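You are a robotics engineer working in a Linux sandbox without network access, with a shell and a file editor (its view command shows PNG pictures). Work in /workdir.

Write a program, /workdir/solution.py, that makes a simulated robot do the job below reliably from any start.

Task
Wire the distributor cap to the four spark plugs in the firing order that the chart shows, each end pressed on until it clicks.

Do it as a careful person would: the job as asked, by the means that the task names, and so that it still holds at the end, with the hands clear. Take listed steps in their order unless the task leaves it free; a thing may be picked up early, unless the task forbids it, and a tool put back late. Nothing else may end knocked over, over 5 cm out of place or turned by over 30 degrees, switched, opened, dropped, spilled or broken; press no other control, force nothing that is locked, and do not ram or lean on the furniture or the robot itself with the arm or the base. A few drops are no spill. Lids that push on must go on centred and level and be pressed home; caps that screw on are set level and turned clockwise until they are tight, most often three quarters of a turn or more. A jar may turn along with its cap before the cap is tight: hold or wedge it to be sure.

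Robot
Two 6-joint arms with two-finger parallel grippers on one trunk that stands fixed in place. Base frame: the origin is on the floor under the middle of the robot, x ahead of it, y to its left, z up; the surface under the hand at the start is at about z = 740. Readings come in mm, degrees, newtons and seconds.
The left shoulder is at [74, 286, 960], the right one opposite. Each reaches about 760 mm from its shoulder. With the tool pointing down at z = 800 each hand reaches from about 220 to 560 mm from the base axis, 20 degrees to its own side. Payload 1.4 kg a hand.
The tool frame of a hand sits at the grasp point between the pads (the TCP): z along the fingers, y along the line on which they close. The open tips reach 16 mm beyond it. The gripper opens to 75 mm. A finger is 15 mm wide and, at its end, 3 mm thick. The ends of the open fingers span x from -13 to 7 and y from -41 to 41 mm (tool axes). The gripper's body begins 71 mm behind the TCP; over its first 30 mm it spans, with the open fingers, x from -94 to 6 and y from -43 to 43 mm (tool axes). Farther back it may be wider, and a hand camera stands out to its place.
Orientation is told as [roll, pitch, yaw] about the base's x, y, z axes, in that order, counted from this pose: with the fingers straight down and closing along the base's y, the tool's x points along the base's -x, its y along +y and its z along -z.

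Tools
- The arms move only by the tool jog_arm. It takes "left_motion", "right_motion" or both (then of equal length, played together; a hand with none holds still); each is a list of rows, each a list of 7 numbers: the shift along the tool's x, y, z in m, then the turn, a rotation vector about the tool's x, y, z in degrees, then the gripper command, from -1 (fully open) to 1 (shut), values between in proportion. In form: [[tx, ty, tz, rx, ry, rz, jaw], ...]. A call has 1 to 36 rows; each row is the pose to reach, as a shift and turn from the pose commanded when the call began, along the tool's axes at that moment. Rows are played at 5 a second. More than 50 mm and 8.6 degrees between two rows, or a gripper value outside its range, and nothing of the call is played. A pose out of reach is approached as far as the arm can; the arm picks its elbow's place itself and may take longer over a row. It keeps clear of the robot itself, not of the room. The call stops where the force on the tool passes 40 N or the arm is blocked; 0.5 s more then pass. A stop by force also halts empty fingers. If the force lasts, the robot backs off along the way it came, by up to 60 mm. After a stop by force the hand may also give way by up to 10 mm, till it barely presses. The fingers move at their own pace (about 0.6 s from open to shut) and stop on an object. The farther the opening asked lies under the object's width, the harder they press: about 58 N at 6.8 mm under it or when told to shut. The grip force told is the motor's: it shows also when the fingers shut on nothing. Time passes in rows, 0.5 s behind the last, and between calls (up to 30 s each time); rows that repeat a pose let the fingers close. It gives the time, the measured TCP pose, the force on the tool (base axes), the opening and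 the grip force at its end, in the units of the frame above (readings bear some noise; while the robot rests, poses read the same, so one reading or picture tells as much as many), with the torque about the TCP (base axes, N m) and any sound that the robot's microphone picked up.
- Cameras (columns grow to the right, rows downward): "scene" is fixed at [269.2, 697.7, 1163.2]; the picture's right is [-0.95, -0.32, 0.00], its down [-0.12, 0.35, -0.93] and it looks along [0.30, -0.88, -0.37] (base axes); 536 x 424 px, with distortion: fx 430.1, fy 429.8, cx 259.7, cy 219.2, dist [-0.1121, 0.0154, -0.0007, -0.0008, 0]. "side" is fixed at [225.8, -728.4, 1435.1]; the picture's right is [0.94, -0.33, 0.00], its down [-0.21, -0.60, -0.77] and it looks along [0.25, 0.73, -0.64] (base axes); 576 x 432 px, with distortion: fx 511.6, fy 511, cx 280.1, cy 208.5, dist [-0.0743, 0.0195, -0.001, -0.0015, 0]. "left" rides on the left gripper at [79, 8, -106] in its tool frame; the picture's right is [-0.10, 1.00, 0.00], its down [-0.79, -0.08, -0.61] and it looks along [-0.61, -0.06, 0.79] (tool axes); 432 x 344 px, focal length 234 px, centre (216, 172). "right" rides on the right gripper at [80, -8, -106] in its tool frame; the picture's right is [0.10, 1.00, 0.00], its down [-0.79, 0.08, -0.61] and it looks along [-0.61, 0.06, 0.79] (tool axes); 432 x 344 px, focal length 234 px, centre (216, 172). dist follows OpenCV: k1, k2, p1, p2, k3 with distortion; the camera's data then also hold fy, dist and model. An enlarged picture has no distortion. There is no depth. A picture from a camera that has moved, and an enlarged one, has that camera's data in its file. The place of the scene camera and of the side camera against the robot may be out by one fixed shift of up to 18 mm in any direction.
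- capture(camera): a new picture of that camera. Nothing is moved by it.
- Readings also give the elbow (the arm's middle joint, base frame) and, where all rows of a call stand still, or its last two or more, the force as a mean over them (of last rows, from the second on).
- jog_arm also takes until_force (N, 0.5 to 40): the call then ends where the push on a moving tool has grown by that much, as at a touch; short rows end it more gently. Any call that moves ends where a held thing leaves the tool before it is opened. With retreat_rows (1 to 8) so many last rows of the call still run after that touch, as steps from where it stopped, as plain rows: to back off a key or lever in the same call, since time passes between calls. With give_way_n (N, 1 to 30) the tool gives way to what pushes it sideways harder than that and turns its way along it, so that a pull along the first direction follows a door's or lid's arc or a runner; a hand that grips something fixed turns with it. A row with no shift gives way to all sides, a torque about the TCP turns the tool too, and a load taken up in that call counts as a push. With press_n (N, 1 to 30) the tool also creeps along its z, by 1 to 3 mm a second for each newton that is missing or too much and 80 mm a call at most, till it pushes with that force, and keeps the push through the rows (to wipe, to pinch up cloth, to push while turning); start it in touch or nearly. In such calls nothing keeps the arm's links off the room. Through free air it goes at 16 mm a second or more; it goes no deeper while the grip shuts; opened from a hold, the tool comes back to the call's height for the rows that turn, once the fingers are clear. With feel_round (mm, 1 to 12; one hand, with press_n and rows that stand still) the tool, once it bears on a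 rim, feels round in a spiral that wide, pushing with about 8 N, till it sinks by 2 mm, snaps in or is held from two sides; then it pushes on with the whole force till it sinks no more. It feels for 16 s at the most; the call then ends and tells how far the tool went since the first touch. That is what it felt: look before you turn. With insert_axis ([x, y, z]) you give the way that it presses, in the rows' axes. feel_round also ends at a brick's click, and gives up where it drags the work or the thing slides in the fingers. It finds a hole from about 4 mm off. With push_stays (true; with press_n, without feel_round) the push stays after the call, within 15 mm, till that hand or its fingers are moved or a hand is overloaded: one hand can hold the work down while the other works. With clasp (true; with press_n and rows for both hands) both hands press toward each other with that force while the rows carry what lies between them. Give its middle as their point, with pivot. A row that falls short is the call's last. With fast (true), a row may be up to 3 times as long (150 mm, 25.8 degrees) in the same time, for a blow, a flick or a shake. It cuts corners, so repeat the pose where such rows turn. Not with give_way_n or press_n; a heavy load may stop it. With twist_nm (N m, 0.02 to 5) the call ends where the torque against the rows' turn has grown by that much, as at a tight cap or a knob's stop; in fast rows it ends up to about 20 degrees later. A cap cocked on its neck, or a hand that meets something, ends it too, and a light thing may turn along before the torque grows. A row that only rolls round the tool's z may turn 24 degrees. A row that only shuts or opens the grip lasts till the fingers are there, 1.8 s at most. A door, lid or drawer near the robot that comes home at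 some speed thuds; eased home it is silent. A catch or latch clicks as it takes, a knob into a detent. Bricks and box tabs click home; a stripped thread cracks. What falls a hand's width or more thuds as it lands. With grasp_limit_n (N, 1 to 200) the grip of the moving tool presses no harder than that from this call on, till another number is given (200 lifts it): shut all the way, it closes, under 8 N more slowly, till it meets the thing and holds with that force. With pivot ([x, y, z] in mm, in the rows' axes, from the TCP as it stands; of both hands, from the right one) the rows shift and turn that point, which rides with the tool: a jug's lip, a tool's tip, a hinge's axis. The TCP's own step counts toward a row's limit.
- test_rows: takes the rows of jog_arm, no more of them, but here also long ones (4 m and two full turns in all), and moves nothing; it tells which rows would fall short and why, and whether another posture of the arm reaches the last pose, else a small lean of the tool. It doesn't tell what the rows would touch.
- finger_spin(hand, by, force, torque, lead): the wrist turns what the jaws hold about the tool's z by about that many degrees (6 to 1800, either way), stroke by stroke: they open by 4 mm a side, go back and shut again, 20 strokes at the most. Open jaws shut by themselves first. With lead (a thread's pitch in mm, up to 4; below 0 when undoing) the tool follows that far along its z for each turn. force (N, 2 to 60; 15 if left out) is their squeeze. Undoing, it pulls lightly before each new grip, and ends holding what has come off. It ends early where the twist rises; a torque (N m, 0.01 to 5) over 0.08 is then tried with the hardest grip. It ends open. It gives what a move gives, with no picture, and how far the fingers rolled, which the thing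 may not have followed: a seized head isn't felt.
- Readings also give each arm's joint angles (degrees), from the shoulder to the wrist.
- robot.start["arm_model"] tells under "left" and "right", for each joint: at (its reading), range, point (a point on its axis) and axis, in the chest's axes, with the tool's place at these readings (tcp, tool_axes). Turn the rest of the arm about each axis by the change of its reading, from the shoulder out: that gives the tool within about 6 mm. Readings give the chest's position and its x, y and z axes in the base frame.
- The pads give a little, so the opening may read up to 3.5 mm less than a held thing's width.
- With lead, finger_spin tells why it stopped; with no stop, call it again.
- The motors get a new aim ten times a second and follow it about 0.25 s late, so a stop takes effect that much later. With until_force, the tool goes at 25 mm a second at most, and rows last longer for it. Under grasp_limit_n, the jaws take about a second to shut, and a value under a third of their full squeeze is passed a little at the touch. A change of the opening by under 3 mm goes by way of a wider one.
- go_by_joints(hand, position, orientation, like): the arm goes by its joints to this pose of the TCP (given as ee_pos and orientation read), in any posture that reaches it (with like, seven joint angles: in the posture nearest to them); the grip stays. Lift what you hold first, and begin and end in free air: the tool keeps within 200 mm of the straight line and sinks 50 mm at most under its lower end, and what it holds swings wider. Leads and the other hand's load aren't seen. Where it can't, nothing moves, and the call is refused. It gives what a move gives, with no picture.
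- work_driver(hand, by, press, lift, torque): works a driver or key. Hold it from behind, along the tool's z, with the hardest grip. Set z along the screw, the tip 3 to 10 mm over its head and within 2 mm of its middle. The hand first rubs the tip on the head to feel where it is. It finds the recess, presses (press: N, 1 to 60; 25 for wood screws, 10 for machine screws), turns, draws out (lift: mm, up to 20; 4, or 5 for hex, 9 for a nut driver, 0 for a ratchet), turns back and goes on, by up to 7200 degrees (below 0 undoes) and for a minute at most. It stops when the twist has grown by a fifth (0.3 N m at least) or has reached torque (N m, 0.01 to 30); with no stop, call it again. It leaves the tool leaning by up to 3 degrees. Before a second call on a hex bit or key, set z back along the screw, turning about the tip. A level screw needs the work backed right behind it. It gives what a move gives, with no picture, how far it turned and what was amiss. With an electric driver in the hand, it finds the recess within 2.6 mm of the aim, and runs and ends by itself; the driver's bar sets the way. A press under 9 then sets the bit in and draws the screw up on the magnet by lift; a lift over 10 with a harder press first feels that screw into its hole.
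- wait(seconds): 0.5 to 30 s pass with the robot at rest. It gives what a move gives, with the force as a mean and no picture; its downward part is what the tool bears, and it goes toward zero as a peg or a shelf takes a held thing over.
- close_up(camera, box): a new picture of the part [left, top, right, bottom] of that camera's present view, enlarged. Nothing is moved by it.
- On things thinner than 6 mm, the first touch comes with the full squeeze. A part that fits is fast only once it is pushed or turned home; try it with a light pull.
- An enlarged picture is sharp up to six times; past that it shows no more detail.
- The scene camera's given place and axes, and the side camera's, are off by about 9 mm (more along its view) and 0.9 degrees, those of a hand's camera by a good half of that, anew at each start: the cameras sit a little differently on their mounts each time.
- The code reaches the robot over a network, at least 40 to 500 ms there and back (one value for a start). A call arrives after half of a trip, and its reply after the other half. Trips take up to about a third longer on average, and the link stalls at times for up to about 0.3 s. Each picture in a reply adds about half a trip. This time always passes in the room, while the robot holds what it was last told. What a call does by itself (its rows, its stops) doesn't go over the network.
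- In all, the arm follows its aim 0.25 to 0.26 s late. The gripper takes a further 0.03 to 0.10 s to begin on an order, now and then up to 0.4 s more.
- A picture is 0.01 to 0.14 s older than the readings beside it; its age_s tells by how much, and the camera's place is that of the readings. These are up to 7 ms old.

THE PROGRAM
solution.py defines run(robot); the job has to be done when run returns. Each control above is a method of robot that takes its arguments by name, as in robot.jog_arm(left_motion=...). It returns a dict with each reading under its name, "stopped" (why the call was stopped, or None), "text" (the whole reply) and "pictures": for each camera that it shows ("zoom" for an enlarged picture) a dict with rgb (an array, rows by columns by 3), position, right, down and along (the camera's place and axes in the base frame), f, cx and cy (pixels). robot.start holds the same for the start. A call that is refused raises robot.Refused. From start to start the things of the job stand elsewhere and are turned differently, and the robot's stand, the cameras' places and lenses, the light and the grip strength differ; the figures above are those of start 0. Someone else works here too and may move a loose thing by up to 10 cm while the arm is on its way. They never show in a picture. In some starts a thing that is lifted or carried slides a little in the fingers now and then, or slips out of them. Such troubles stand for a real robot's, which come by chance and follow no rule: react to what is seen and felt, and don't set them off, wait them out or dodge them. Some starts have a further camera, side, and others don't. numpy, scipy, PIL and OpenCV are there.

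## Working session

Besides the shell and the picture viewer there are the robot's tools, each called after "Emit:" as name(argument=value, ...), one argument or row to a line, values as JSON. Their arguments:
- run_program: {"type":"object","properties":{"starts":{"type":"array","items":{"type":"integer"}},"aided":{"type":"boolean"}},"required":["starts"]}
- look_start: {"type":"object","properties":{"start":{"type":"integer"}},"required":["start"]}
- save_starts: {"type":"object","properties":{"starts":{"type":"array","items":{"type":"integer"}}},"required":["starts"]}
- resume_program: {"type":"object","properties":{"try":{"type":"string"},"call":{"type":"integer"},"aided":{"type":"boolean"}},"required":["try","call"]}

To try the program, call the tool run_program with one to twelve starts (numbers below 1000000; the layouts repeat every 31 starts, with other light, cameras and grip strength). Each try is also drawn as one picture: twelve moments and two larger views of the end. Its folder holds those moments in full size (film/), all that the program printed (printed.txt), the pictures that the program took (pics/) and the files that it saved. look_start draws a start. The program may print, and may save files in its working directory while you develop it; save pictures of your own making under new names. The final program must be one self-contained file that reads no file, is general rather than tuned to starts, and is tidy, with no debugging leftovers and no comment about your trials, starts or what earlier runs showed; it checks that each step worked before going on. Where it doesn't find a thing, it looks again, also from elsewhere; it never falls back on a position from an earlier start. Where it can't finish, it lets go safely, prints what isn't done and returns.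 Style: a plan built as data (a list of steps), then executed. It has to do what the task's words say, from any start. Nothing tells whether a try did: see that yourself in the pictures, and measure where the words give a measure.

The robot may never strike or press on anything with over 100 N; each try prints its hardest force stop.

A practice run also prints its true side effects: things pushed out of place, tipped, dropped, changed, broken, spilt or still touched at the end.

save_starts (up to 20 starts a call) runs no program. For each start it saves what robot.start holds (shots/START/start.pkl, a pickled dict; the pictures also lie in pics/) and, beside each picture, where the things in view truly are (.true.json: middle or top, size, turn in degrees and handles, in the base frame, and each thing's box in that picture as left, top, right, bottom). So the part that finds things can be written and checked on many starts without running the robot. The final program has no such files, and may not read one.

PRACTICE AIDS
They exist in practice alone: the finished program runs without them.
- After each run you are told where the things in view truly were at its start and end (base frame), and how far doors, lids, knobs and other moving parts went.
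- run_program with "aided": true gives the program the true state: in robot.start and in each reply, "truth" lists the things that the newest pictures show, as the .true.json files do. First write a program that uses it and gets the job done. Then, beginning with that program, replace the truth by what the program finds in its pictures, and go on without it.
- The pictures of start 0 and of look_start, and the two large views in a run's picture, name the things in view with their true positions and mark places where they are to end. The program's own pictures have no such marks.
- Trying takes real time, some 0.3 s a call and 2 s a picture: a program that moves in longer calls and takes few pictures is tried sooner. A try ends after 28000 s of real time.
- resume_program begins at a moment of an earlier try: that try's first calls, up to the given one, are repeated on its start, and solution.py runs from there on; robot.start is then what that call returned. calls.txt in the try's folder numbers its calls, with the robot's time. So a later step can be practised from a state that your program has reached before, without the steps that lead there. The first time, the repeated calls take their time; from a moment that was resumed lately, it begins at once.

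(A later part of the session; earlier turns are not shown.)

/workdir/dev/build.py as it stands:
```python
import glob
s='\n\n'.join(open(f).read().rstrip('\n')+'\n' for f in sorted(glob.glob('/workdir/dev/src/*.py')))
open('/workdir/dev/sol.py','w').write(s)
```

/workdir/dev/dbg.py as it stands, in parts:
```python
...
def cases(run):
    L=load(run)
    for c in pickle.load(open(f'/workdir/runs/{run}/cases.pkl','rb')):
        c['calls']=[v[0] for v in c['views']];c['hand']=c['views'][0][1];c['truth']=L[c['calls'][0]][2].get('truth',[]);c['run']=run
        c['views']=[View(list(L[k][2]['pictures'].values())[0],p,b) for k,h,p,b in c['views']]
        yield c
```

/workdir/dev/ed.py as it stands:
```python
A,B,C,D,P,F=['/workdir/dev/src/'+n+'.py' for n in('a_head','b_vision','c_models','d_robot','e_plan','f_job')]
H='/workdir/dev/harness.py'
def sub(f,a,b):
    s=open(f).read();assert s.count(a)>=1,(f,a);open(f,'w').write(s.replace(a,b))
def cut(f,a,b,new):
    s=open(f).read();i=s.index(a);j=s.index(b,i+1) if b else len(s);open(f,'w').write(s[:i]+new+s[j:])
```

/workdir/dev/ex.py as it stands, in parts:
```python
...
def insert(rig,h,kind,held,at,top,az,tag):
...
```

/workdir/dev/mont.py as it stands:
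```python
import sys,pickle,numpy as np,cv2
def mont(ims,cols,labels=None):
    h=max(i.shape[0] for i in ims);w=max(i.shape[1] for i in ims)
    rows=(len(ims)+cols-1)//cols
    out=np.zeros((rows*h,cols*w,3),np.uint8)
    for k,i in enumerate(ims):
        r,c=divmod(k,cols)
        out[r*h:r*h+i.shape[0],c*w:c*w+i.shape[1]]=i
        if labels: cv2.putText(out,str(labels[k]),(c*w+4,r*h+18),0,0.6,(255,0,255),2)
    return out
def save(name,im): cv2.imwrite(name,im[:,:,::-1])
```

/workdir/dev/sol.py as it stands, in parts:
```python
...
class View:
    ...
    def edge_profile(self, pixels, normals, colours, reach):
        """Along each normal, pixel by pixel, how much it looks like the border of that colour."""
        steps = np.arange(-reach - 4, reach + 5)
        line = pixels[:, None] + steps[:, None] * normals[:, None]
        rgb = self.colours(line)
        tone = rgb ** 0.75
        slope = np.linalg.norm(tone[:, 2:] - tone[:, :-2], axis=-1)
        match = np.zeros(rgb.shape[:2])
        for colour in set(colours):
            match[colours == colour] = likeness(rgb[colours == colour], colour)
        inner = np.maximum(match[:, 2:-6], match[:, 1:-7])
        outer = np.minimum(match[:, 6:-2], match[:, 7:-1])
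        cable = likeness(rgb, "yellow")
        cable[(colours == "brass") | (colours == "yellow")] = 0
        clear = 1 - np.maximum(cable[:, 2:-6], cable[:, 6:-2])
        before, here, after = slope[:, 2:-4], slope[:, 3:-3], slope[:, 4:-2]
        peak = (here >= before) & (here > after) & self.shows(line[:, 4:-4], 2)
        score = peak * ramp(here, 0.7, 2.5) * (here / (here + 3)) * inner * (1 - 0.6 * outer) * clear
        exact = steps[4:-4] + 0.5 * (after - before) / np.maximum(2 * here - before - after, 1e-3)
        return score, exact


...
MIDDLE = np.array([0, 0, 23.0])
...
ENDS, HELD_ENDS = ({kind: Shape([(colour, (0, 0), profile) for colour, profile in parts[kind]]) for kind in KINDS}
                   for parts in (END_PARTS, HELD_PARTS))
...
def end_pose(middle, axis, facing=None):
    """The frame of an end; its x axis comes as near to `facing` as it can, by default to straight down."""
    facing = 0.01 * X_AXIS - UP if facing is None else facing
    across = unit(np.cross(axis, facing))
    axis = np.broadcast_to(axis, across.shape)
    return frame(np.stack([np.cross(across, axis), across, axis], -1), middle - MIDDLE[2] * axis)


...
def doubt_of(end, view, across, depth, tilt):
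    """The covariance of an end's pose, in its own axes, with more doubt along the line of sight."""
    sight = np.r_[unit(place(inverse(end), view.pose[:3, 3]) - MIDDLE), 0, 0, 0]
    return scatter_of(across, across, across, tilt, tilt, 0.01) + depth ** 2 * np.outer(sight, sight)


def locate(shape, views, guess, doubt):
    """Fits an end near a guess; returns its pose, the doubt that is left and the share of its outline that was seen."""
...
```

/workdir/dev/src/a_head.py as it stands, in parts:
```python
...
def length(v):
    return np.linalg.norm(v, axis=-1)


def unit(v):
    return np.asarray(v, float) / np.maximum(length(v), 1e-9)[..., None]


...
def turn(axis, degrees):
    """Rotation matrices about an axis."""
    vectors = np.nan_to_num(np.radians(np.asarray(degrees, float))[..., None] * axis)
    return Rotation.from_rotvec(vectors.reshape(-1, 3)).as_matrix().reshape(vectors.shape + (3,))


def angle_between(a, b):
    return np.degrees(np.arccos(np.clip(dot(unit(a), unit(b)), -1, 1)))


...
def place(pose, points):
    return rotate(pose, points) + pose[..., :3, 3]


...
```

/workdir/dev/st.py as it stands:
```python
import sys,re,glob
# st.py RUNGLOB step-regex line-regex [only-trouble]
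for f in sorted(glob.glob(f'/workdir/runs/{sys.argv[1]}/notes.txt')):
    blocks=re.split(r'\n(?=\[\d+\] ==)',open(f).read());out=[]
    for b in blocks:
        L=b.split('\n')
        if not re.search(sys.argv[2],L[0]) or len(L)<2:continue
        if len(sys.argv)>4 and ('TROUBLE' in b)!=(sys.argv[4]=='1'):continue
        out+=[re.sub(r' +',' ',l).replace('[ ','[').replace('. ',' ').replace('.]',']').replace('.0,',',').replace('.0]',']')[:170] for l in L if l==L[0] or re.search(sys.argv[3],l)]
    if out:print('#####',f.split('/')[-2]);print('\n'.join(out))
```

View /workdir/view/a.png

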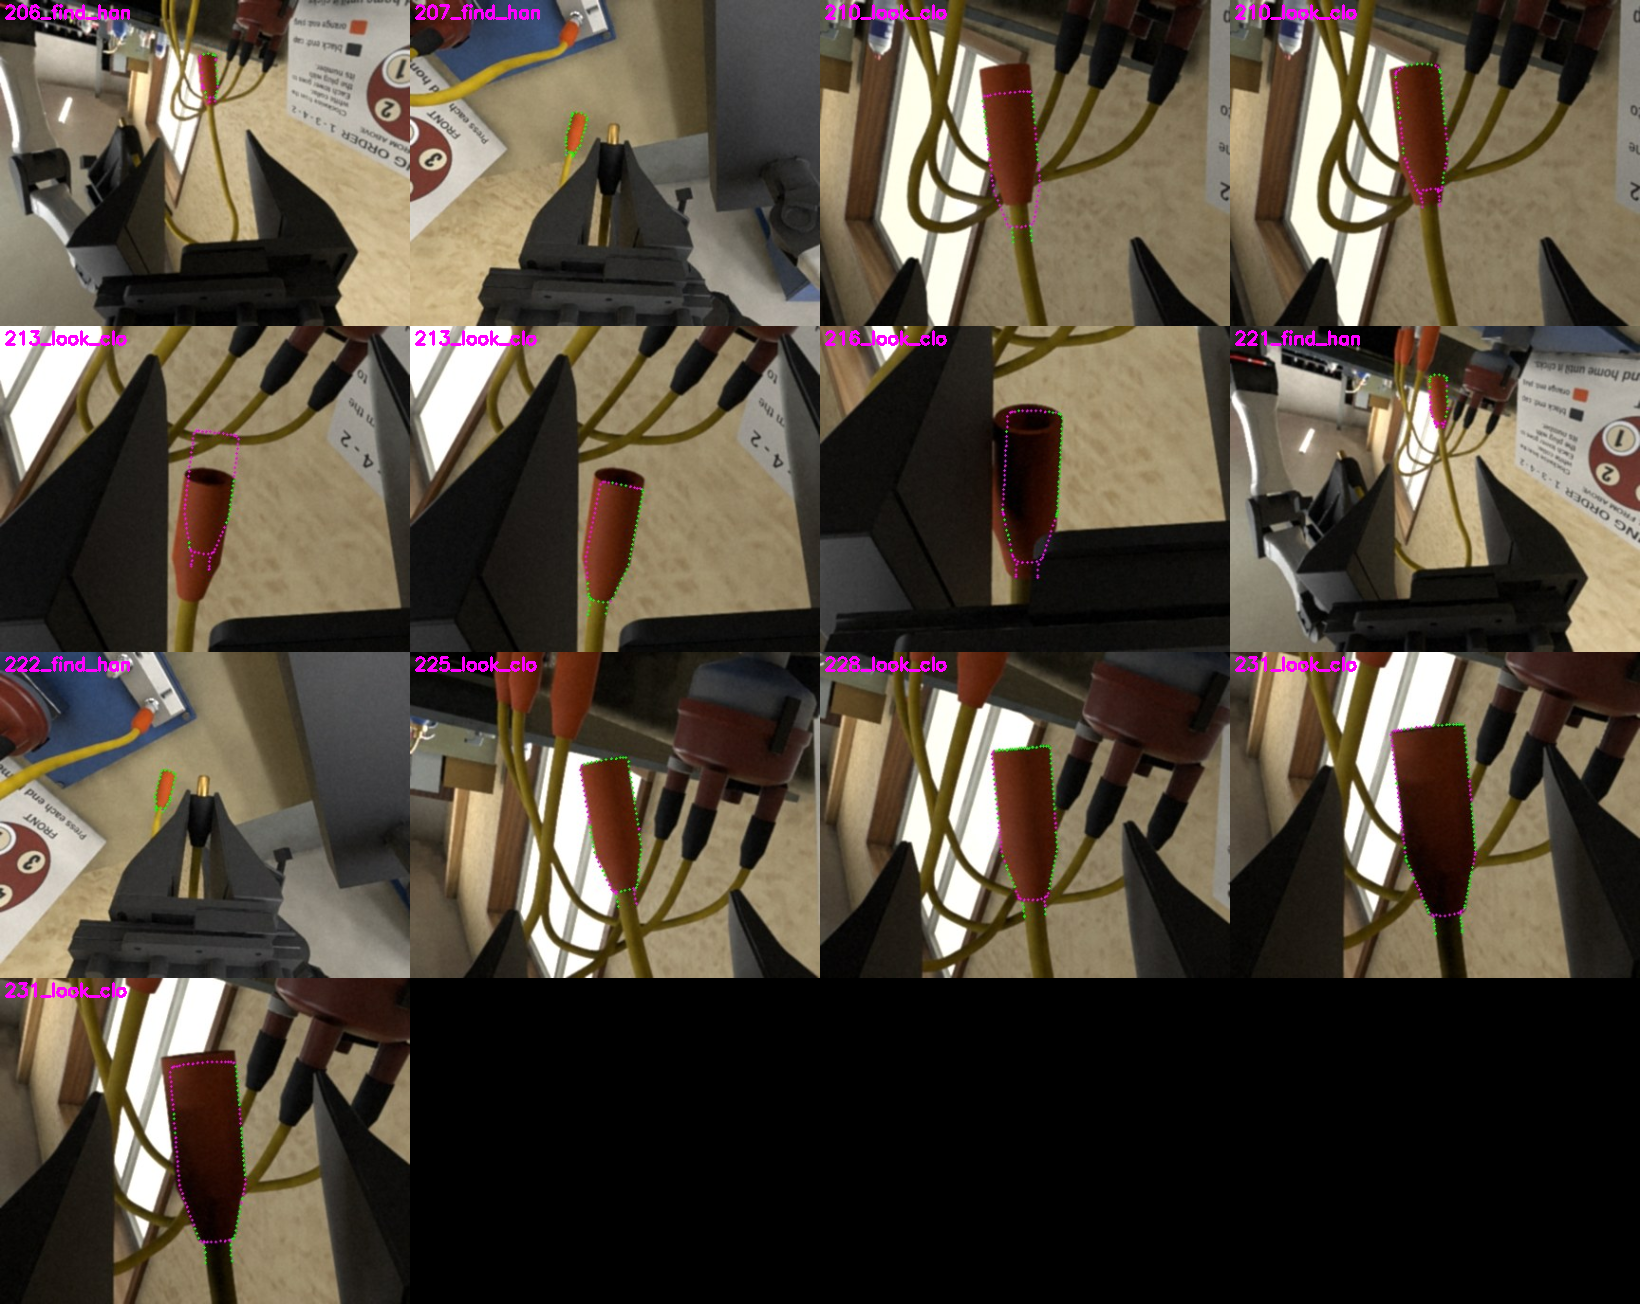

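```bash
cd /workdir && cat > dev/t21.py <<'EOF'
import sys,glob,re;sys.path.insert(0,'/workdir/dev')
from dbg import *
C=[]
for run in [r.split('/')[-1] for r in sorted(glob.glob('/workdir/runs/020_*'))]:
    for c in cases(run):
        if c['who']=='look_closely' and c['support']>=0.5 and (c['support']<0.8 or len(C)%3==0 or np.random.default_rng(c['calls'][0]).random()<.25):C.append(c)
print(len(C))
def wide(c,g):
    return locate(ENDS[c['kind']],c['views'],g,doubt_of(g,c['views'][0],4,8,3))
def zoom2(c,g,a=6):
    sh=ENDS[c['kind']];v=c['views'][1];f=locate(sh,[v],g,doubt_of(g,v,a,10,8))
    return locate(sh,[v],f.end,doubt_of(f.end,v,2,6,8))
def test(F,name):
    rng=np.random.default_rng(1);R=[];t=time.time()
    for c in C:
        E=c['found'];m=place(E,MIDDLE);g=end_pose(m+5*rng.standard_normal(3),turn(unit(rng.standard_normal(3)),8)@E[:3,2])
        f=F(c,g);R.append([c['kind']=='black',length(place(f.end,MIDDLE)-m),angle_between(f.end[:3,2],E[:3,2]),f.support])
        if R[-1][1]>4 and len(sys.argv)>1:print(c['run'],c['calls'],c['kind'],round(c['support'],2),np.round(R[-1],2).tolist())
    R=np.array(R)
    for k in (1,0):
        S=R[R[:,0]==k];print(name,k,len(S),'pos',np.percentile(S[:,1],[50,90,97]),'ang',np.percentile(S[:,2],[50,90,97]),'sup',np.percentile(S[:,3],[3,10,50]).round(2).tolist(),round((time.time()-t)/len(C),2))
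if len(sys.argv)==1:test(wide,'wide')
test(zoom2,'zoom2')
EOF
export OMP_NUM_THREADS=1; python3 dev/t21.py; python3 - <<'EOF'
import sys;sys.path.insert(0,'/workdir/dev')
from ed import *
sub(B,'cable[(colours == "brass") | (colours == "yellow")] = 0','cable[np.isin(colours, ("brass", "yellow", "orange"))] = 0')
sub(B,'inner = np.maximum(match[:, 2:-6], match[:, 1:-7])','inner = np.max([match[:, 2:-6], match[:, 1:-7], match[:, :-8]], 0)')
EOF
python3 dev/build.py; python3 dev/t21.py v
```

```text
98
wide 1 42 pos [0.5 5.7 9.5] ang [2.3 6.  6.9] sup [0.25, 0.54, 0.87] 0.1
wide 0 56 pos [0.4 2.5 6.5] ang [3.2 6.7 7.3] sup [0.22, 0.54, 0.78] 0.1
zoom2 1 42 pos [0.3 6.  9.4] ang [ 0.4 13.7 16.6] sup [0.74, 0.8, 0.88] 0.16
zoom2 0 56 pos [0.3 1.  4.9] ang [0.9 6.8 9.8] sup [0.57, 0.68, 0.89] 0.16
98
020_start11 [212, 213] orange 0.58 [0.0, 27.52, 13.91, 0.98]
020_start12 [135, 136] orange 0.5 [0.0, 4.28, 4.75, 0.57]
020_start12 [150, 151] orange 0.62 [0.0, 5.94, 14.77, 0.8]
020_start15 [98, 99] black 0.73 [1.0, 4.27, 9.24, 0.87]
020_start2 [185, 186] black 0.67 [1.0, 6.63, 18.01, 0.89]
020_start2 [188, 189] black 0.6 [1.0, 6.93, 17.13, 0.87]
020_start2 [191, 192] black 0.57 [1.0, 10.2, 14.82, 0.86]
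020_start5 [109, 110] black 0.58 [1.0, 14.47, 15.01, 0.86]
020_start5 [112, 113] black 0.7 [1.0, 5.0, 13.98, 0.83]
020_start5 [115, 116] black 0.59 [1.0, 6.12, 11.17, 0.84]
zoom2 1 42 pos [0.3 6.  9.4] ang [ 0.4 13.7 16.6] sup [0.74, 0.8, 0.88] 0.15
zoom2 0 56 pos [0.3 0.9 4.9] ang [ 0.9  6.1 10.3] sup [0.72, 0.78, 0.91] 0.15
```

```bash
cd /workdir && python3 dev/st.py '020_start24' "\(4|recover" 'found|find_h|tri|expect|chose|shut|width|TROU|!!|held|tip' | head -90 | cut -c1-160
```

```text
##### 020_start24
[131] == pick_up (4,) t 161.3
[137] chose left black [-225.2 167 8.4] heading -21 cost 2.8
[145] shut left black middle in tool [2.1 1.2 6.3]
[146] width 15.5 slant 105
[148] !! stopped in row 1 (left hand): the held thing left the tool; the commanded pose is now the measured one | heard None | w 0.0 33.6
[148] TROUBLE pick_up (4,) stopped in row 1 (left hand): the held thing left the tool; the commanded pose is now the measured one
[150] == pick_up (4,) t 185.0
[156] chose left black [-231.6 167.1 8.5] heading -22 cost 2.8
[164] shut left black middle in tool [-0.2 -1.4 8.3]
[165] width 15.4 slant 90
[167] == share (4,) t 203.8
[169] expect [410.1 128.5 931 ] [0.32, -0.28, 0.91] true [('b', [358, 201, 1024], 52), ('o', [375, 158, 989], 34)]
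[170] locate find_hanging_end 0.68 step [-15.5 3 -18.4 0.5 -3.8 0 ] at [384.9 153.8 988.6] axis [-0.3, 0.2, 0.93]
[171] locate find_hanging_end 0.72 step [1.5 -16.7 2.9 -2 4.5 0 ] at [402.3 160.1 987.9] axis [0.29, -0.48, 0.82]
[171] tri [389.3 150.3 986.1] [0.4, -0.39, 0.83] tilt 34 miss 6.7
[171] found [389.3 150.3 986.1] [0.4, -0.39, 0.83]
[186] shut right orange middle in tool [-3.2 3 0.8]
[187] width 16.7 slant 73
[191] expect [375.7 53.8 935.8] [0.21, 0.35, 0.91] true [('b', [369, 66, 910], 37), ('o', [357, 0, 1015], 54)]
[192] locate find_hanging_end 0.91 step [-1.1 5.7 0.6 -1.6 -2.8 0 ] at [382 54.7 907 ] axis [0.57, 0.34, 0.75]
[192] locate find_hanging_end 0.05 step [-0.1 0 0.2 0 -0.2 -0 ] at [437.1 -124.3 869.7] axis [0.2, 0.43, 0.88]
[193] locate find_hanging_end 0.9 step [6.2 1.2 -0.4 5.6 1.7 0 ] at [388.4 65.9 897.6] axis [0.36, 0.28, 0.89]
[193] locate find_hanging_end 0.13 step [-0.6 0.7 -0.1 -0.7 -0.7 0 ] at [451.6 -130.7 934 ] axis [-0.24, 0.15, 0.96]
[193] locate find_hanging_end 0.1 step [0 0.3 -0 0.5 -0.5 0 ] at [480.8 -141.8 903.9] axis [0.27, 0.32, 0.91]
[193] tri [382 54.7 907.1] [0.44, 0.41, 0.8] tilt 37 miss 7.7
[193] found [382 54.7 907.1] [0.44, 0.41, 0.8]
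[202] shut left black middle in tool [0.7 0.3 -1.8]
[203] width 15.4 slant 74
[203] == carry (4,) t 244.9
[205] == line_up (4, 'black') t 252.4
[207] held [1.6 -0.1 -2.3] slant 75 tip [2.7 -10.8 12.6] true ([565, -47, 908], 2) bearing -78
[207] == line_up (4, 'orange') t 252.4
[209] held [-2.3 -0.6 4.7] slant 73 tip [8.8 4 37.6] true ([428, -138, 883], 2) bearing 6
[209] == enter (4, 'black') t 252.4
[212] held [1.1 -0.1 -1.6] slant 74 tip [4.2 -2.6 6.9] true ([573, -45, 902], 1) bearing -78
[213] tip [0.9 0 -4.6]
[213] == enter (4, 'orange') t 258.9
[216] held [-2.8 -0.5 5.6] slant 74 tip [8 5.5 17.6] true ([427, -137, 862], 2) bearing 6
[217] tip [0.8 7.4 -2 ]
[220] held [-4.2 -0 8.2] slant 73 tip [4.1 6.9 8.9] true ([420, -136, 853], 1) bearing 6
[221] tip [1.4 3.2 -1.3]
[224] held [-4.6 0.1 9 ] slant 74 tip [4.9 1.3 9.4] true ([421, -141, 854], 1) bearing 6
[225] tip [3.3 2.8 -2.2]
[228] held [-4.7 0.1 9.2] slant 74 tip [0.8 2.7 11.4] true ([417, -141, 855], 1) bearing 6
[229] tip [-0.9 3.9 -0.9]
[232] held [-5 0.1 9.8] slant 74 tip [6.1 -0 7.7] true ([421, -143, 852], 0) bearing 6
[233] tip [5 0.9 -3.3]
[236] held [-5.1 0.2 10.2] slant 74 tip [-0.2 2.7 9.8] true ([415, -141, 854], 1) bearing 6
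[237] tip [-6.4 3.9 -2.1]
[237] TROUBLE enter (4, 'orange') the orange end did not find its post
[238] == share (4,) t 290.6
[242] expect [408.4 131.3 937.5] [0.32, -0.28, 0.91] true [('b', [357, 204, 1029], 48), ('o', [453, -33, 987], 55)]
[244] locate find_hanging_end 0.44 step [0.6 -2.5 -0.6 -0.2 -1.4 0 ] at [623.1 -95.9 984.4] axis [0.36, -0.66, 0.66]
[244] locate find_hanging_end 0.51 step [-0.9 -3.3 1.3 -0.2 -0.8 0 ] at [496 -50.3 986.3] axis [0.07, 0.81, 0.58]
[244] TROUBLE share (4,) the hanging orange end was not seen
[246] == share (4,) t 304.5
[248] expect [406.3 144 886.3] [0.36, -0.31, 0.88] true [('b', [351, 219, 1003], 62), ('o', [451, -33, 992], 69)]
[250] TROUBLE share (4,) the hanging orange end was not seen
[252] == share (4,) t 312.3
[254] expect [394.2 122.3 944.6] [0.24, -0.31, 0.92] true [('b', [357, 198, 1021], 40), ('o', [452, -32, 984], 48)]
[256] locate find_hanging_end 0.71 step [-0.5 22.9 -0.9 -0.5 2.6 -0 ] at [478.4 -43.9 983 ] axis [0.05, 0.74, 0.67]
[256] TROUBLE share (4,) the hanging orange end was not seen
[258] == share (4,) t 320.4
[260] expect [408.3 121.2 927.3] [0.34, -0.27, 0.9] true [('b', [355, 194, 1023], 50), ('o', [449, -32, 986], 52)]
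[262] locate find_hanging_end 0.53 step [-1.9 4.2 -0.7 -0.3 -4.9 0 ] at [516.9 -63 979 ] axis [0.18, 0.75, 0.64]
[262] TROUBLE share (4,) the hanging orange end was not seen
[264] == share (4,) t 328.3
[266] expect [409.6 131.2 925.8] [0.33, -0.28, 0.9] true [('b', [357, 204, 1022], 51), ('o', [450, -31, 987], 55)]
[267] locate find_hanging_end 0.41 step [1.5 -2.6 -0.9 -1.2 1.3 -0 ] at [466.9 -60.6 976.4] axis [0.6, 0.55, 0.59]
[268] locate find_hanging_end 0.46 step [-1.3 3.5 2.1 -0.1 1.4 -0 ] at [523.6 -54 988.8] axis [0.08, 0.83, 0.55]
[268] TROUBLE share (4,) the hanging orange end was not seen
[270] == share (4,) t 336.3
[272] expect [407.5 143 885.6] [0.36, -0.31, 0.88] true [('b', [352, 218, 1003], 62), ('o', [448, -32, 992], 68)]
[273] locate find_hanging_end 0.33 step [1.3 1.9 1.1 -0.2 1.6 -0 ] at [493 -116 964] axis [0.58, 0.51, 0.63]
[274] TROUBLE share (4,) the hanging orange end was not seen
[276] == share (4,) t 344.3
[278] expect [392.6 123.1 945.4] [0.24, -0.31, 0.92] true [('b', [356, 199, 1021], 40), ('o', [449, -31, 985], 48)]
[280] locate find_hanging_end 0.74 step [-0.2 -1 3.5 -1 2.4 -0 ] at [471.1 -42.2 982.9] axis [0.03, 0.74, 0.67]
[280] TROUBLE share (4,) the hanging orange end was not seen
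```

```bash
cd /workdir && python3 dev/st.py '020_start7' "\(1|recover" 'ends|found|find_h|tri|expect|chose|shut|width|TROU|!!|room' | head -50 | cut -c1-200;python3 dev/st.py '020_start15' "pick_up \(4|recover" 'ends|found|find_h|tri|expect|chose|shut|width|TROU|!!|room' | head -40 | cut -c1-200
```

```text
##### 020_start7
[19] == pick_up (1,) t 23.7
[21] ends black [([-211, 310, 7], 0.95), ([-107, 203, 9], 0.67), ([-40, -140, 8], 0.65)]
[21] ends orange [([-218, 263, 8], 0.91), ([-117, 188, 9], 0.75)]
[22] ends black [([-129, -246, 9], 0.91), ([-49, -137, 9], 0.9)]
[22] ends orange [([-125, -308, 10], 0.73), ([-125, -205, 9], 1.0)]
[24] ends black [([-107, 204, 9], 0.82)]
[24] ends orange [([-116, 187, 7], 0.89)]
[25] ends black [([-128, -246, 8], 1.0), ([-50, -137, 10], 0.89)]
[25] ends orange [([-120, -307, 9], 1.0), ([-122, -205, 8], 0.97)]
[25] chose left orange [-218.3 262.7 7.9] heading -9 cost 0.0
[27] ends orange [([-220, 263, 8], 0.92), ([-117, 188, 8], 0.82)]
[27] room [22.5 25 ]
[33] shut left orange middle in tool [-1.1 2.5 7.1]
[34] width 16.8 slant 62
[36] !! stopped in row 1 (left hand): the held thing left the tool; the commanded pose is now the measured one | heard None | w 0.0 75.0
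[36] TROUBLE pick_up (1,) stopped in row 1 (left hand): the held thing left the tool; the commanded pose is now the measured one
[38] == pick_up (1,) t 44.0
[40] ends black [([-212, 311, 9], 0.95), ([-107, 204, 9], 0.64)]
[40] ends orange [([-217, 251, 8], 0.91), ([-118, 189, 9], 0.69)]
[41] ends black [([-128, -246, 9], 0.81), ([-50, -137, 9], 0.93)]
[41] ends orange [([-122, -307, 8], 1.0), ([-125, -204, 9], 0.97)]
[43] ends black [([-106, 205, 9], 0.86)]
[43] ends orange [([-115, 189, 9], 0.88)]
[44] ends black [([-128, -246, 9], 1.0), ([-49, -137, 9], 0.89)]
[44] ends orange [([-120, -307, 8], 0.93), ([-122, -205, 8], 0.95)]
[44] chose left orange [-217 251.1 7.7] heading -3 cost 0.0
[46] ends orange [([-117, 188, 8], 0.85), ([-219, 251, 8], 0.92)]
[46] room [25 25]
[53] shut left orange middle in tool [-4 0.8 7.6]
[54] width 16.5 slant 62
[56] == share (1,) t 64.5
[58] expect [316.2 139 923.5] [0.25, -0.34, 0.91] true [('b', [311, 140, 930], 26), ('o', [252, 178, 1012], 51)]
[59] locate find_hanging_end 0.9 step [5.9 -2.4 1 2 -0.2 -0 ] at [319.1 135.2 920 ] axis [0.26, -0.36, 0.9]
[59] locate find_hanging_end 0.54 step [3.4 -5.4 -5.2 -0.1 -1.4 -0 ] at [326.2 157.1 801.6] axis [0.31, 0.17, 0.93]
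[59] locate find_hanging_end 0.14 step [1.4 -1.1 1 -0.3 3.2 -0 ] at [353.4 109.8 925.7] axis [-0.42, -0.07, 0.9]
[59] locate find_hanging_end 0.18 step [-1.2 0.7 -1.1 -0.7 -1 0 ] at [286 53.7 956.7] axis [0.03, 0.49, 0.87]
[60] locate find_hanging_end 0.83 step [3.7 4.8 8 7.8 -2.9 -0 ] at [302 125.4 927.3] axis [0.43, 0.03, 0.9]
[60] locate find_hanging_end 0.22 step [1.8 -0.2 -0.7 -0.9 -1.1 -0 ] at [256.3 101.4 987.8] axis [-0.06, 0.73, 0.68]
[60] tri [312.4 144.6 933.1] [0.25, -0.35, 0.9] tilt 26 miss 10.8
[60] tri [287.1 200.1 916.2] [0.45, 0.12, 0.88] tilt 28 miss 104.0
[60] found [312.4 144.6 933.1] [0.25, -0.35, 0.9]
[69] shut right black middle in tool [-1.3 1.2 -1.3]
[70] width 15.8 slant 75
[72] == line_up (1, 'black') t 87.2
[74] == line_up (1, 'orange') t 87.2
[76] == enter (1, 'black') t 87.2
[84] == enter (1, 'orange') t 98.9
[88] == press (1, 'black') t 104.1
[89] !! None | heard snap | w 16.5 15.8
##### 020_start15
[147] == pick_up (4,) t 190.0
[149] ends black [([-98, 221, 8], 0.88)]
[149] ends orange [([-65, 185, 8], 0.64)]
[150] ends black [([-175, -280, 8], 0.83)]
[150] ends orange [([-198, -321, 8], 0.73)]
[152] ends black [([-97, 222, 7], 0.91)]
[152] ends orange [([-69, 182, 7], 0.95)]
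[153] ends black []
[153] ends orange []
[153] chose left black [-98.5 221.4 7.7] heading 32 cost 0.0
[155] ends black [([-96, 220, 7], 1.0)]
[155] room [25 23]
[162] shut left black middle in tool [-3.5 -0.5 7.1]
[163] width 15.6 slant 62
[165] !! stopped in row 11 (left hand): the held thing left the tool; the commanded pose is now the measured one | heard thud | w 0.0 33.8
[165] TROUBLE pick_up (4,) stopped in row 11 (left hand): the held thing left the tool; the commanded pose is now the measured one
[167] == pick_up (4,) t 217.6
[169] ends black []
[169] ends orange [([1, 243, 8], 0.97)]
[170] ends black [([-175, -279, 8], 0.81)]
[170] ends orange [([-199, -320, 8], 0.73)]
[172] ends black [([-14, 260, 7], 0.91)]
[172] ends orange [([2, 245, 8], 0.97)]
[173] ends black []
[173] ends orange []
[173] chose left black [-14.1 260.4 7.1] heading 67 cost 0.0
[175] ends black [([-15, 259, 7], 0.91)]
[175] room [25 10.5]
[182] shut left black middle in tool [-3.7 -7 6.6]
[183] width 16.0 slant 62
```

```bash
cd /workdir && wc -l dev/src/*.py && cat dev/src/a_head.py dev/src/b_vision.py
```

```text
  111 dev/src/a_head.py
  249 dev/src/b_vision.py
  198 dev/src/c_models.py
  249 dev/src/d_robot.py
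  201 dev/src/e_plan.py
  466 dev/src/f_job.py
 1474 total
"""Wires a distributor cap to four spark plugs, with both hands and by the hands' cameras.

One hand lifts a lead by one end and the other takes the hanging end. Both carry the lead over
the board, and each lines its end up with its post and presses until the end is heard to snap.
Lengths are in mm, angles in degrees and forces in newtons; poses are 4 x 4 matrices.
"""
import re
from collections import Counter, namedtuple
from contextlib import suppress
from functools import partial

import cv2
import numpy as np
from scipy.spatial.transform import Rotation

X_AXIS, Y_AXIS, UP = np.eye(3)
HANDS = ("left", "right")
KINDS = ("black", "orange")
OTHER = {"left": "right", "right": "left", "black": "orange", "orange": "black"}
SIDE = {"left": 1, "right": -1}
TABLE = 740.0


class Trouble(Exception):
    """A step did not work."""


# ---------------------------------------------------------------- geometry

def length(v):
    return np.linalg.norm(v, axis=-1)


def unit(v):
    return np.asarray(v, float) / np.maximum(length(v), 1e-9)[..., None]


def dot(a, b):
    return (a * b).sum(-1)


def turn(axis, degrees):
    """Rotation matrices about an axis."""
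    vectors = np.nan_to_num(np.radians(np.asarray(degrees, float))[..., None] * axis)
    return Rotation.from_rotvec(vectors.reshape(-1, 3)).as_matrix().reshape(vectors.shape + (3,))


def angle_between(a, b):
    return np.degrees(np.arccos(np.clip(dot(unit(a), unit(b)), -1, 1)))


def angle_about(axis, a, b):
    """The signed angle from a to b, seen along an axis."""
    return np.degrees(np.arctan2(dot(axis, np.cross(a, b)), dot(a, b) - dot(a, axis) * dot(b, axis)))


def heading(v):
    return angle_about(UP, X_AXIS, v)


def frame(rotation=np.eye(3), origin=(0, 0, 0)):
    pose = np.zeros(np.broadcast_shapes(np.shape(rotation)[:-2], np.shape(origin)[:-1]) + (4, 4))
    pose[..., :3, :3], pose[..., :3, 3], pose[..., 3, 3] = rotation, origin, 1
    return pose


def shift(by):
    return frame(origin=by)


def inverse(pose):
    return np.linalg.inv(pose)


def rotate(pose, vectors):
    return (pose[..., :3, :3] @ np.asarray(vectors, float)[..., None])[..., 0]


def place(pose, points):
    return rotate(pose, points) + pose[..., :3, 3]


def nudge(step):
    """Pose of a step: three shifts, then a rotation vector."""
    return frame(turn(step[3:], 1), step[:3])


def step_of(pose):
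    return np.r_[pose[:3, 3], np.degrees(Rotation.from_matrix(pose[:3, :3]).as_rotvec())]


def squared_up(columns):
    u, _, v = np.linalg.svd(np.array(columns, float).T)
    return u @ v


def tool_pose(position, pitch=0, yaw=0, roll=0):
    """Tool pose in the robot's own terms; a negative pitch points the fingers ahead."""
    return frame(turn(UP, yaw) @ turn(Y_AXIS, pitch) @ turn(X_AXIS, roll) @ np.diag([-1.0, 1, -1]), position)


def grid(*axes):
    return np.stack(np.meshgrid(*axes, indexing="ij"), -1).reshape(-1, len(axes)).astype(float)


def ramp(x, low, high):
    return np.clip((x - low) / (high - low), 0, 1)


def scatter_of(*sigmas):
    return np.diag(np.square(np.array(sigmas, float)))
# ---------------------------------------------------------------- pictures and shapes

def likeness(rgb, colour):
    """How well each pixel matches a named colour, from 0 to 1."""
    r, g, b = (rgb[..., k] + 3 for k in range(3))
    top, low = np.maximum(np.maximum(r, g), b), np.minimum(np.minimum(r, g), b)
    purity, hue = (top - low) / top, (g - b) / np.maximum(r - b, 1)
    if colour == "red":
        return ramp(r / g, 1.35, 1.7) * ramp(hue, 0.3, 0.2) * ramp(r, 14, 24)
    if colour == "orange":
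        return ramp(r / g, 1.4, 1.7) * ramp(hue, 0.12, 0.2) * ramp(purity, 0.65, 0.77) * ramp(r, 25, 40)
    if colour == "orange shade":
        return np.maximum(likeness(rgb, "orange"), ramp(top, 60, 40))
    if colour == "yellow":
        return ramp(r / g, 1.55, 1.4) * ramp(g / b, 2.0, 2.7) * ramp(r, 12, 22)
    if colour == "blue":
        return ramp(b / r, 1.3, 1.8) * ramp(b, 18, 30)
    if colour == "white":
        return ramp(purity, 0.28, 0.16) * ramp(top, 60, 90)
    if colour == "black":
        return ramp(top, 85, 60) * ramp(top - low, 26, 14)
    if colour == "grey":
        return ramp(top, 130, 95) * ramp(purity, 0.4, 0.25)
    if colour == "brass":
        return ramp(r / b, 1.3, 1.7)
    return np.ones_like(r)


def white_balance(rgb):
    """Gains that give the table, which fills much of the picture, its known colour."""
    r, g, b = (rgb[..., k] + 1.0 for k in range(3))
    table = (r > 60) & (r / g > 0.93) & (r / g < 1.3) & (g / b > 1.15) & (g / b < 1.6)
    return np.array([128, 117, 88]) / np.median(rgb[table], 0) if table.mean() > 0.05 else np.ones(3)


class View:
    """A picture with its lens; `pose` takes camera axes to the world."""

    def __init__(self, picture, pose=None, balance=1.0):
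        rgb = cv2.GaussianBlur(picture["rgb"].astype(np.float32) * np.float32(balance), (0, 0), 0.7)
        self.glare = cv2.GaussianBlur(np.float32(picture["rgb"].min(2) > 225), (0, 0), min(picture["f"] / 30, 20))
        self.rgb = np.maximum(rgb - 40 * self.glare[..., None], 0)
        self.size = np.array(self.rgb.shape[1::-1])
        self.focal = np.array([picture["f"], picture.get("fy", picture["f"])])
        self.centre = np.array([picture["cx"], picture["cy"]]) - 0.5
        self.dist = np.array(picture.get("dist", np.zeros(5)), float)
        told = frame(squared_up([picture[k] for k in ("right", "down", "along")]), picture["position"])
        self.pose = told if pose is None else pose

    def project(self, points):
        local = (points - self.pose[:3, 3]) @ self.pose[:3, :3]
        flat = local[..., :2] / np.maximum(local[..., 2:], 1e-3)
        r2 = np.minimum((flat ** 2).sum(-1, keepdims=True), 2)
        return flat * (1 + self.dist[0] * r2 + self.dist[1] * r2 ** 2) * self.focal + self.centre

    def rays(self, pixels):
        flat = seen = (np.asarray(pixels, float) - self.centre) / self.focal
        for _ in range(4 if self.dist.any() else 0):
            r2 = (flat ** 2).sum(-1, keepdims=True)
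            flat = seen / (1 + self.dist[0] * r2 + self.dist[1] * r2 ** 2)
        return np.concatenate([flat, np.ones_like(flat[..., :1])], -1) @ self.pose[:3, :3].T

    def shows(self, pixels, margin=0):
        return ((pixels >= margin) & (pixels <= self.size - 1 - margin)).all(-1)

    def colours(self, pixels):
        table = np.clip(pixels, -9, 9999).astype(np.float32).reshape(-1, pixels.shape[-2], 2)
        found = cv2.remap(self.rgb, table, None, cv2.INTER_LINEAR, borderMode=cv2.BORDER_REPLICATE)
        return found.reshape(pixels.shape[:-1] + (3,))

    def read(self, image, pixels):
        """The values of an image of this view's size at pixels; zero outside."""
        column, row = np.moveaxis(np.clip(pixels + 0.5, 0, self.size - 1).astype(int), -1, 0)
        return image[row, column] * self.shows(pixels)

    def edge_profile(self, pixels, normals, colours, reach):
        """Along each normal, pixel by pixel, how much it looks like the border of that colour."""
        steps = np.arange(-reach - 4, reach + 5)
        line = pixels[:, None] + steps[:, None] * normals[:, None]
        rgb = self.colours(line)
        tone = rgb ** 0.75
        slope = np.linalg.norm(tone[:, 2:] - tone[:, :-2], axis=-1)
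        match = np.zeros(rgb.shape[:2])
        for colour in set(colours):
            match[colours == colour] = likeness(rgb[colours == colour], colour)
        inner = np.max([match[:, 2:-6], match[:, 1:-7], match[:, :-8]], 0)
        outer = np.minimum(match[:, 6:-2], match[:, 7:-1])
        cable = likeness(rgb, "yellow")
        cable[np.isin(colours, ("brass", "yellow", "orange"))] = 0
        clear = 1 - np.maximum(cable[:, 2:-6], cable[:, 6:-2])
        before, here, after = slope[:, 2:-4], slope[:, 3:-3], slope[:, 4:-2]
        peak = (here >= before) & (here > after) & self.shows(line[:, 4:-4], 2)
        score = peak * ramp(here, 0.7, 2.5) * (here / (here + 3)) * inner * (1 - 0.6 * outer) * clear
        exact = steps[4:-4] + 0.5 * (after - before) / np.maximum(2 * here - before - after, 1e-3)
        return score, exact


class Shape:
    """A rigid body made of upright cone sections and boxes, each of one colour.

    A piece whose colour begins with a dash hides what is behind it, but its own outline is not used.
    """

    def __init__(self, turned, boxes=()):
        cones = [(colour, (x, y, z0, z1, r0, r1)) for colour, (x, y), profile in turned
                 for (z0, r0), (z1, r1) in zip(profile, profile[1:]) if z1 > z0]
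        self.cones = np.array([c for _, c in cones], float).reshape(-1, 6)
        self.boxes = np.array([b for _, *b in boxes], float).reshape(-1, 2, 3)
        names = [c for c, _ in cones] + [b[0] for b in boxes] + ["-none"]
        self.colours = np.array([name.lstrip("-") for name in names])
        self.outlined = self.colours == names
        self.paints = np.array([colour.split()[0] for colour in self.colours])

    def hit(self, eye, rays):
        """Index of the piece that each ray meets first, or -1."""
        x, y, z0, z1, r0, r1 = self.cones.T
        dx, dy, dz = (rays[:, k:k + 1] + 1e-9 for k in range(3))
        ox, oy, taper = eye[0] - x, eye[1] - y, (r1 - r0) / (z1 - z0)
        radius = r0 + taper * (eye[2] - z0)
        a = dx ** 2 + dy ** 2 - (taper * dz) ** 2
        b = ox * dx + oy * dy - radius * taper * dz
        root = b ** 2 - a * (ox ** 2 + oy ** 2 - radius ** 2)
        t = (-b - np.sqrt(np.maximum(root, 0))) / a
        z = eye[2] + t * dz
        depth = np.where((root > 0) & (t > 0) & (z > z0) & (z < z1), t, np.inf)
        for level, r in ((z0, r0), (z1, r1)):
            t = (level - eye[2]) / dz
            depth = np.minimum(depth, np.where((t > 0) & (np.hypot(ox + t * dx, oy + t * dy) < r), t, np.inf))
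        t = (self.boxes - eye) / (rays[:, None, None] + 1e-9)
        enter, leave = t.min(2).max(-1), t.max(2).min(-1)
        depth = np.c_[depth, np.where((enter < leave) & (enter > 0), enter, np.inf)]
        return np.where(np.isfinite(depth.min(1)), depth.argmin(1), -1)

    def curves(self, eye, gap):
        """Points, tangents and pieces of all curves that may show as an outline from `eye`."""
        found = []

        def line(piece, a, b):
            count = int(np.linalg.norm(b - a) / (gap * np.linalg.norm((a + b) / 2 - eye)) + 0.5)
            along = (np.arange(count)[:, None] + 0.5) / max(count, 1)
            found.append((a + along * (b - a), np.tile(unit(b - a), (count, 1)), np.full(count, piece)))

        for piece, (x, y, z0, z1, r0, r1) in enumerate(self.cones):
            for z, r in ((z0, r0), (z1, r1)):
                count = int(2 * np.pi * r / (gap * np.linalg.norm(eye - (x, y, z)))) + 1
                angle = np.arange(count) * 2 * np.pi / count
                cos, sin, zero = np.cos(angle), np.sin(angle), np.zeros(count)
                found.append((np.c_[x + r * cos, y + r * sin, z + zero], np.c_[-sin, cos, zero], np.full(count, piece)))
            graze = (r0 + (r1 - r0) * (eye[2] - z0) / (z1 - z0)) / np.hypot(eye[0] - x, eye[1] - y)
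            for side in (-1, 1) if abs(graze) < 1 else ():
                angle = np.arctan2(eye[1] - y, eye[0] - x) + side * np.arccos(graze)
                out = np.array([np.cos(angle), np.sin(angle), 0])
                line(piece, (x, y, z0) + r0 * out, (x, y, z1) + r1 * out)
        for piece, box in enumerate(self.boxes, len(self.cones)):
            for corner in np.ndindex(2, 2, 2):
                for axis in np.flatnonzero(np.array(corner) == 0):
                    line(piece, box[corner, (0, 1, 2)], box[corner + (np.arange(3) == axis), (0, 1, 2)])
        return [np.concatenate(part) for part in zip(*found)]

    def outline(self, view, pose, spacing=5):
        """Visible outline points in the shape's frame, their outward picture normals and colours."""
        back = inverse(pose)
        eye = place(back, view.pose[:3, 3])
        points, tangents, pieces = self.curves(eye, spacing / view.focal[0])
        pixels = view.project(place(pose, points))
        along = view.project(place(pose, points + 0.2 * tangents)) - pixels
        scale = 0.2 * view.focal[0] / np.linalg.norm(points - eye, axis=1)
        keep = view.shows(pixels, 3) & (np.linalg.norm(along, axis=1) > 0.3 * scale)
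        keep &= self.outlined[pieces]
        points, pieces, pixels = points[keep], pieces[keep], pixels[keep]
        normals = unit(along[keep]) @ np.array([[0, 1], [-1, 0]])
        one, other = (self.hit(eye, view.rays(pixels + s * normals) @ back[:3, :3].T) for s in (-0.3, 0.3))
        inward = (one == pieces) & (self.paints[other] != self.paints[pieces])
        outward = (other == pieces) & (self.paints[one] != self.paints[pieces])
        on_cable = self.colours[np.where(inward, other, one)] == "yellow"
        normals[inward == on_cable] *= -1
        keep = inward | outward
        return points[keep], normals[keep], np.where(on_cable, "yellow", self.colours[pieces])[keep]


def match_edges(view, world, normals, colours, reach):
    """For outline points, the offset in pixels to the likeliest edge and how much it counts."""
    score, exact = view.edge_profile(view.project(world), normals, colours, reach)
    best = (score * np.exp(-0.5 * (exact / (0.8 * reach)) ** 2)).argmax(1)
    rows = np.arange(len(best))
    return exact[rows, best], ramp(score[rows, best], 0.05, 0.4)


def fit(shape, moved, views, scatter, reaches, step=np.zeros(6)):
    """Fits a shape's outline to views. `moved(step)` is its pose, `scatter` the prior covariance of the step.

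    Returns the step, its covariance and the share of the outline that lies on edges.
    """
    prior = np.linalg.inv(scatter)
    for reach in reaches:
        terms = []
        for view in views:
            points, normals, colours = shape.outline(view, moved(step))
            if len(points):
                world = place(moved(step), points)
                offset, weight = match_edges(view, world, normals, colours, reach)
                terms.append((view, points, normals, (view.project(world) * normals).sum(1) + offset, weight))
        if not terms:
            return step, scatter, 0.0
        found = np.concatenate([t[4] for t in terms])

        def misses(by):
            at = moved(by)
            return np.concatenate([(v.project(place(at, p)) * n).sum(1) - goal for v, p, n, goal, _ in terms])

        for width in (0.5, 0.35, 0.25, 0.2):
            miss = misses(step)
            slopes = np.array([(misses(step + 0.01 * e) - miss) / 0.01 for e in np.eye(6)]).T
            noise = max(0.6, width * reach)
            weight = found / (1 + (miss / noise) ** 2) ** 2 / (2 * noise) ** 2
            certainty = slopes.T @ (slopes * weight[:, None]) + prior
            step = step - np.linalg.solve(certainty, slopes.T @ (weight * miss) + prior @ step)
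    return step, np.linalg.inv(certainty), (found * (np.abs(misses(step)) < 1.2)).mean()


def search(shape, moved, views, scatter, blurs):
    """Rough placing of a shape: random steps, narrowed to those whose outline parts the colours best."""
    chance = np.random.default_rng(0)
    mean, spread, prior = np.zeros(6), 1.7 * scatter, np.linalg.inv(scatter)
    maps = [{c: likeness(view.rgb, c) for c in set(shape.colours) - {"other", "metal", "none"}} for view in views]
    for blur in blurs:
        trials = chance.multivariate_normal(mean, spread, 800)
        score, count = np.zeros(len(trials)), 1
        for view, likes in zip(views, maps):
            points, normals, colours = shape.outline(view, moved(mean), 7)
            pixels = view.project(place(moved(mean), points))
            slopes = np.array([view.project(place(moved(mean + 0.1 * e), points)) - pixels for e in np.eye(6)]) / 0.1
            at = pixels + np.tensordot(trials - mean, slopes, 1)
            for colour, like in likes.items():
                own = colours == colour
                if own.any():
                    soft = cv2.GaussianBlur(like, (0, 0), 0.6 * blur)
                    inner, outer = (cv2.remap(soft, (at[:, own] + s * normals[own]).astype(np.float32), None,
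                                              cv2.INTER_LINEAR, borderMode=cv2.BORDER_REPLICATE) for s in (-blur, blur))
                    score, count = score + (inner - outer).sum(1), count + own.sum()
        best = trials[np.argsort(0.002 * (trials @ prior * trials).sum(1) - score / count)[:40]]
        mean, spread = best.mean(0), 1.5 * np.cov(best.T) + 0.0004 * scatter
    return mean


def stepping(pose, pivot):
    """The poses that `pose` takes when steps are made in the axes of `pivot`."""
    rest = inverse(pivot) @ pose
    return lambda step: pivot @ nudge(step) @ rest
```

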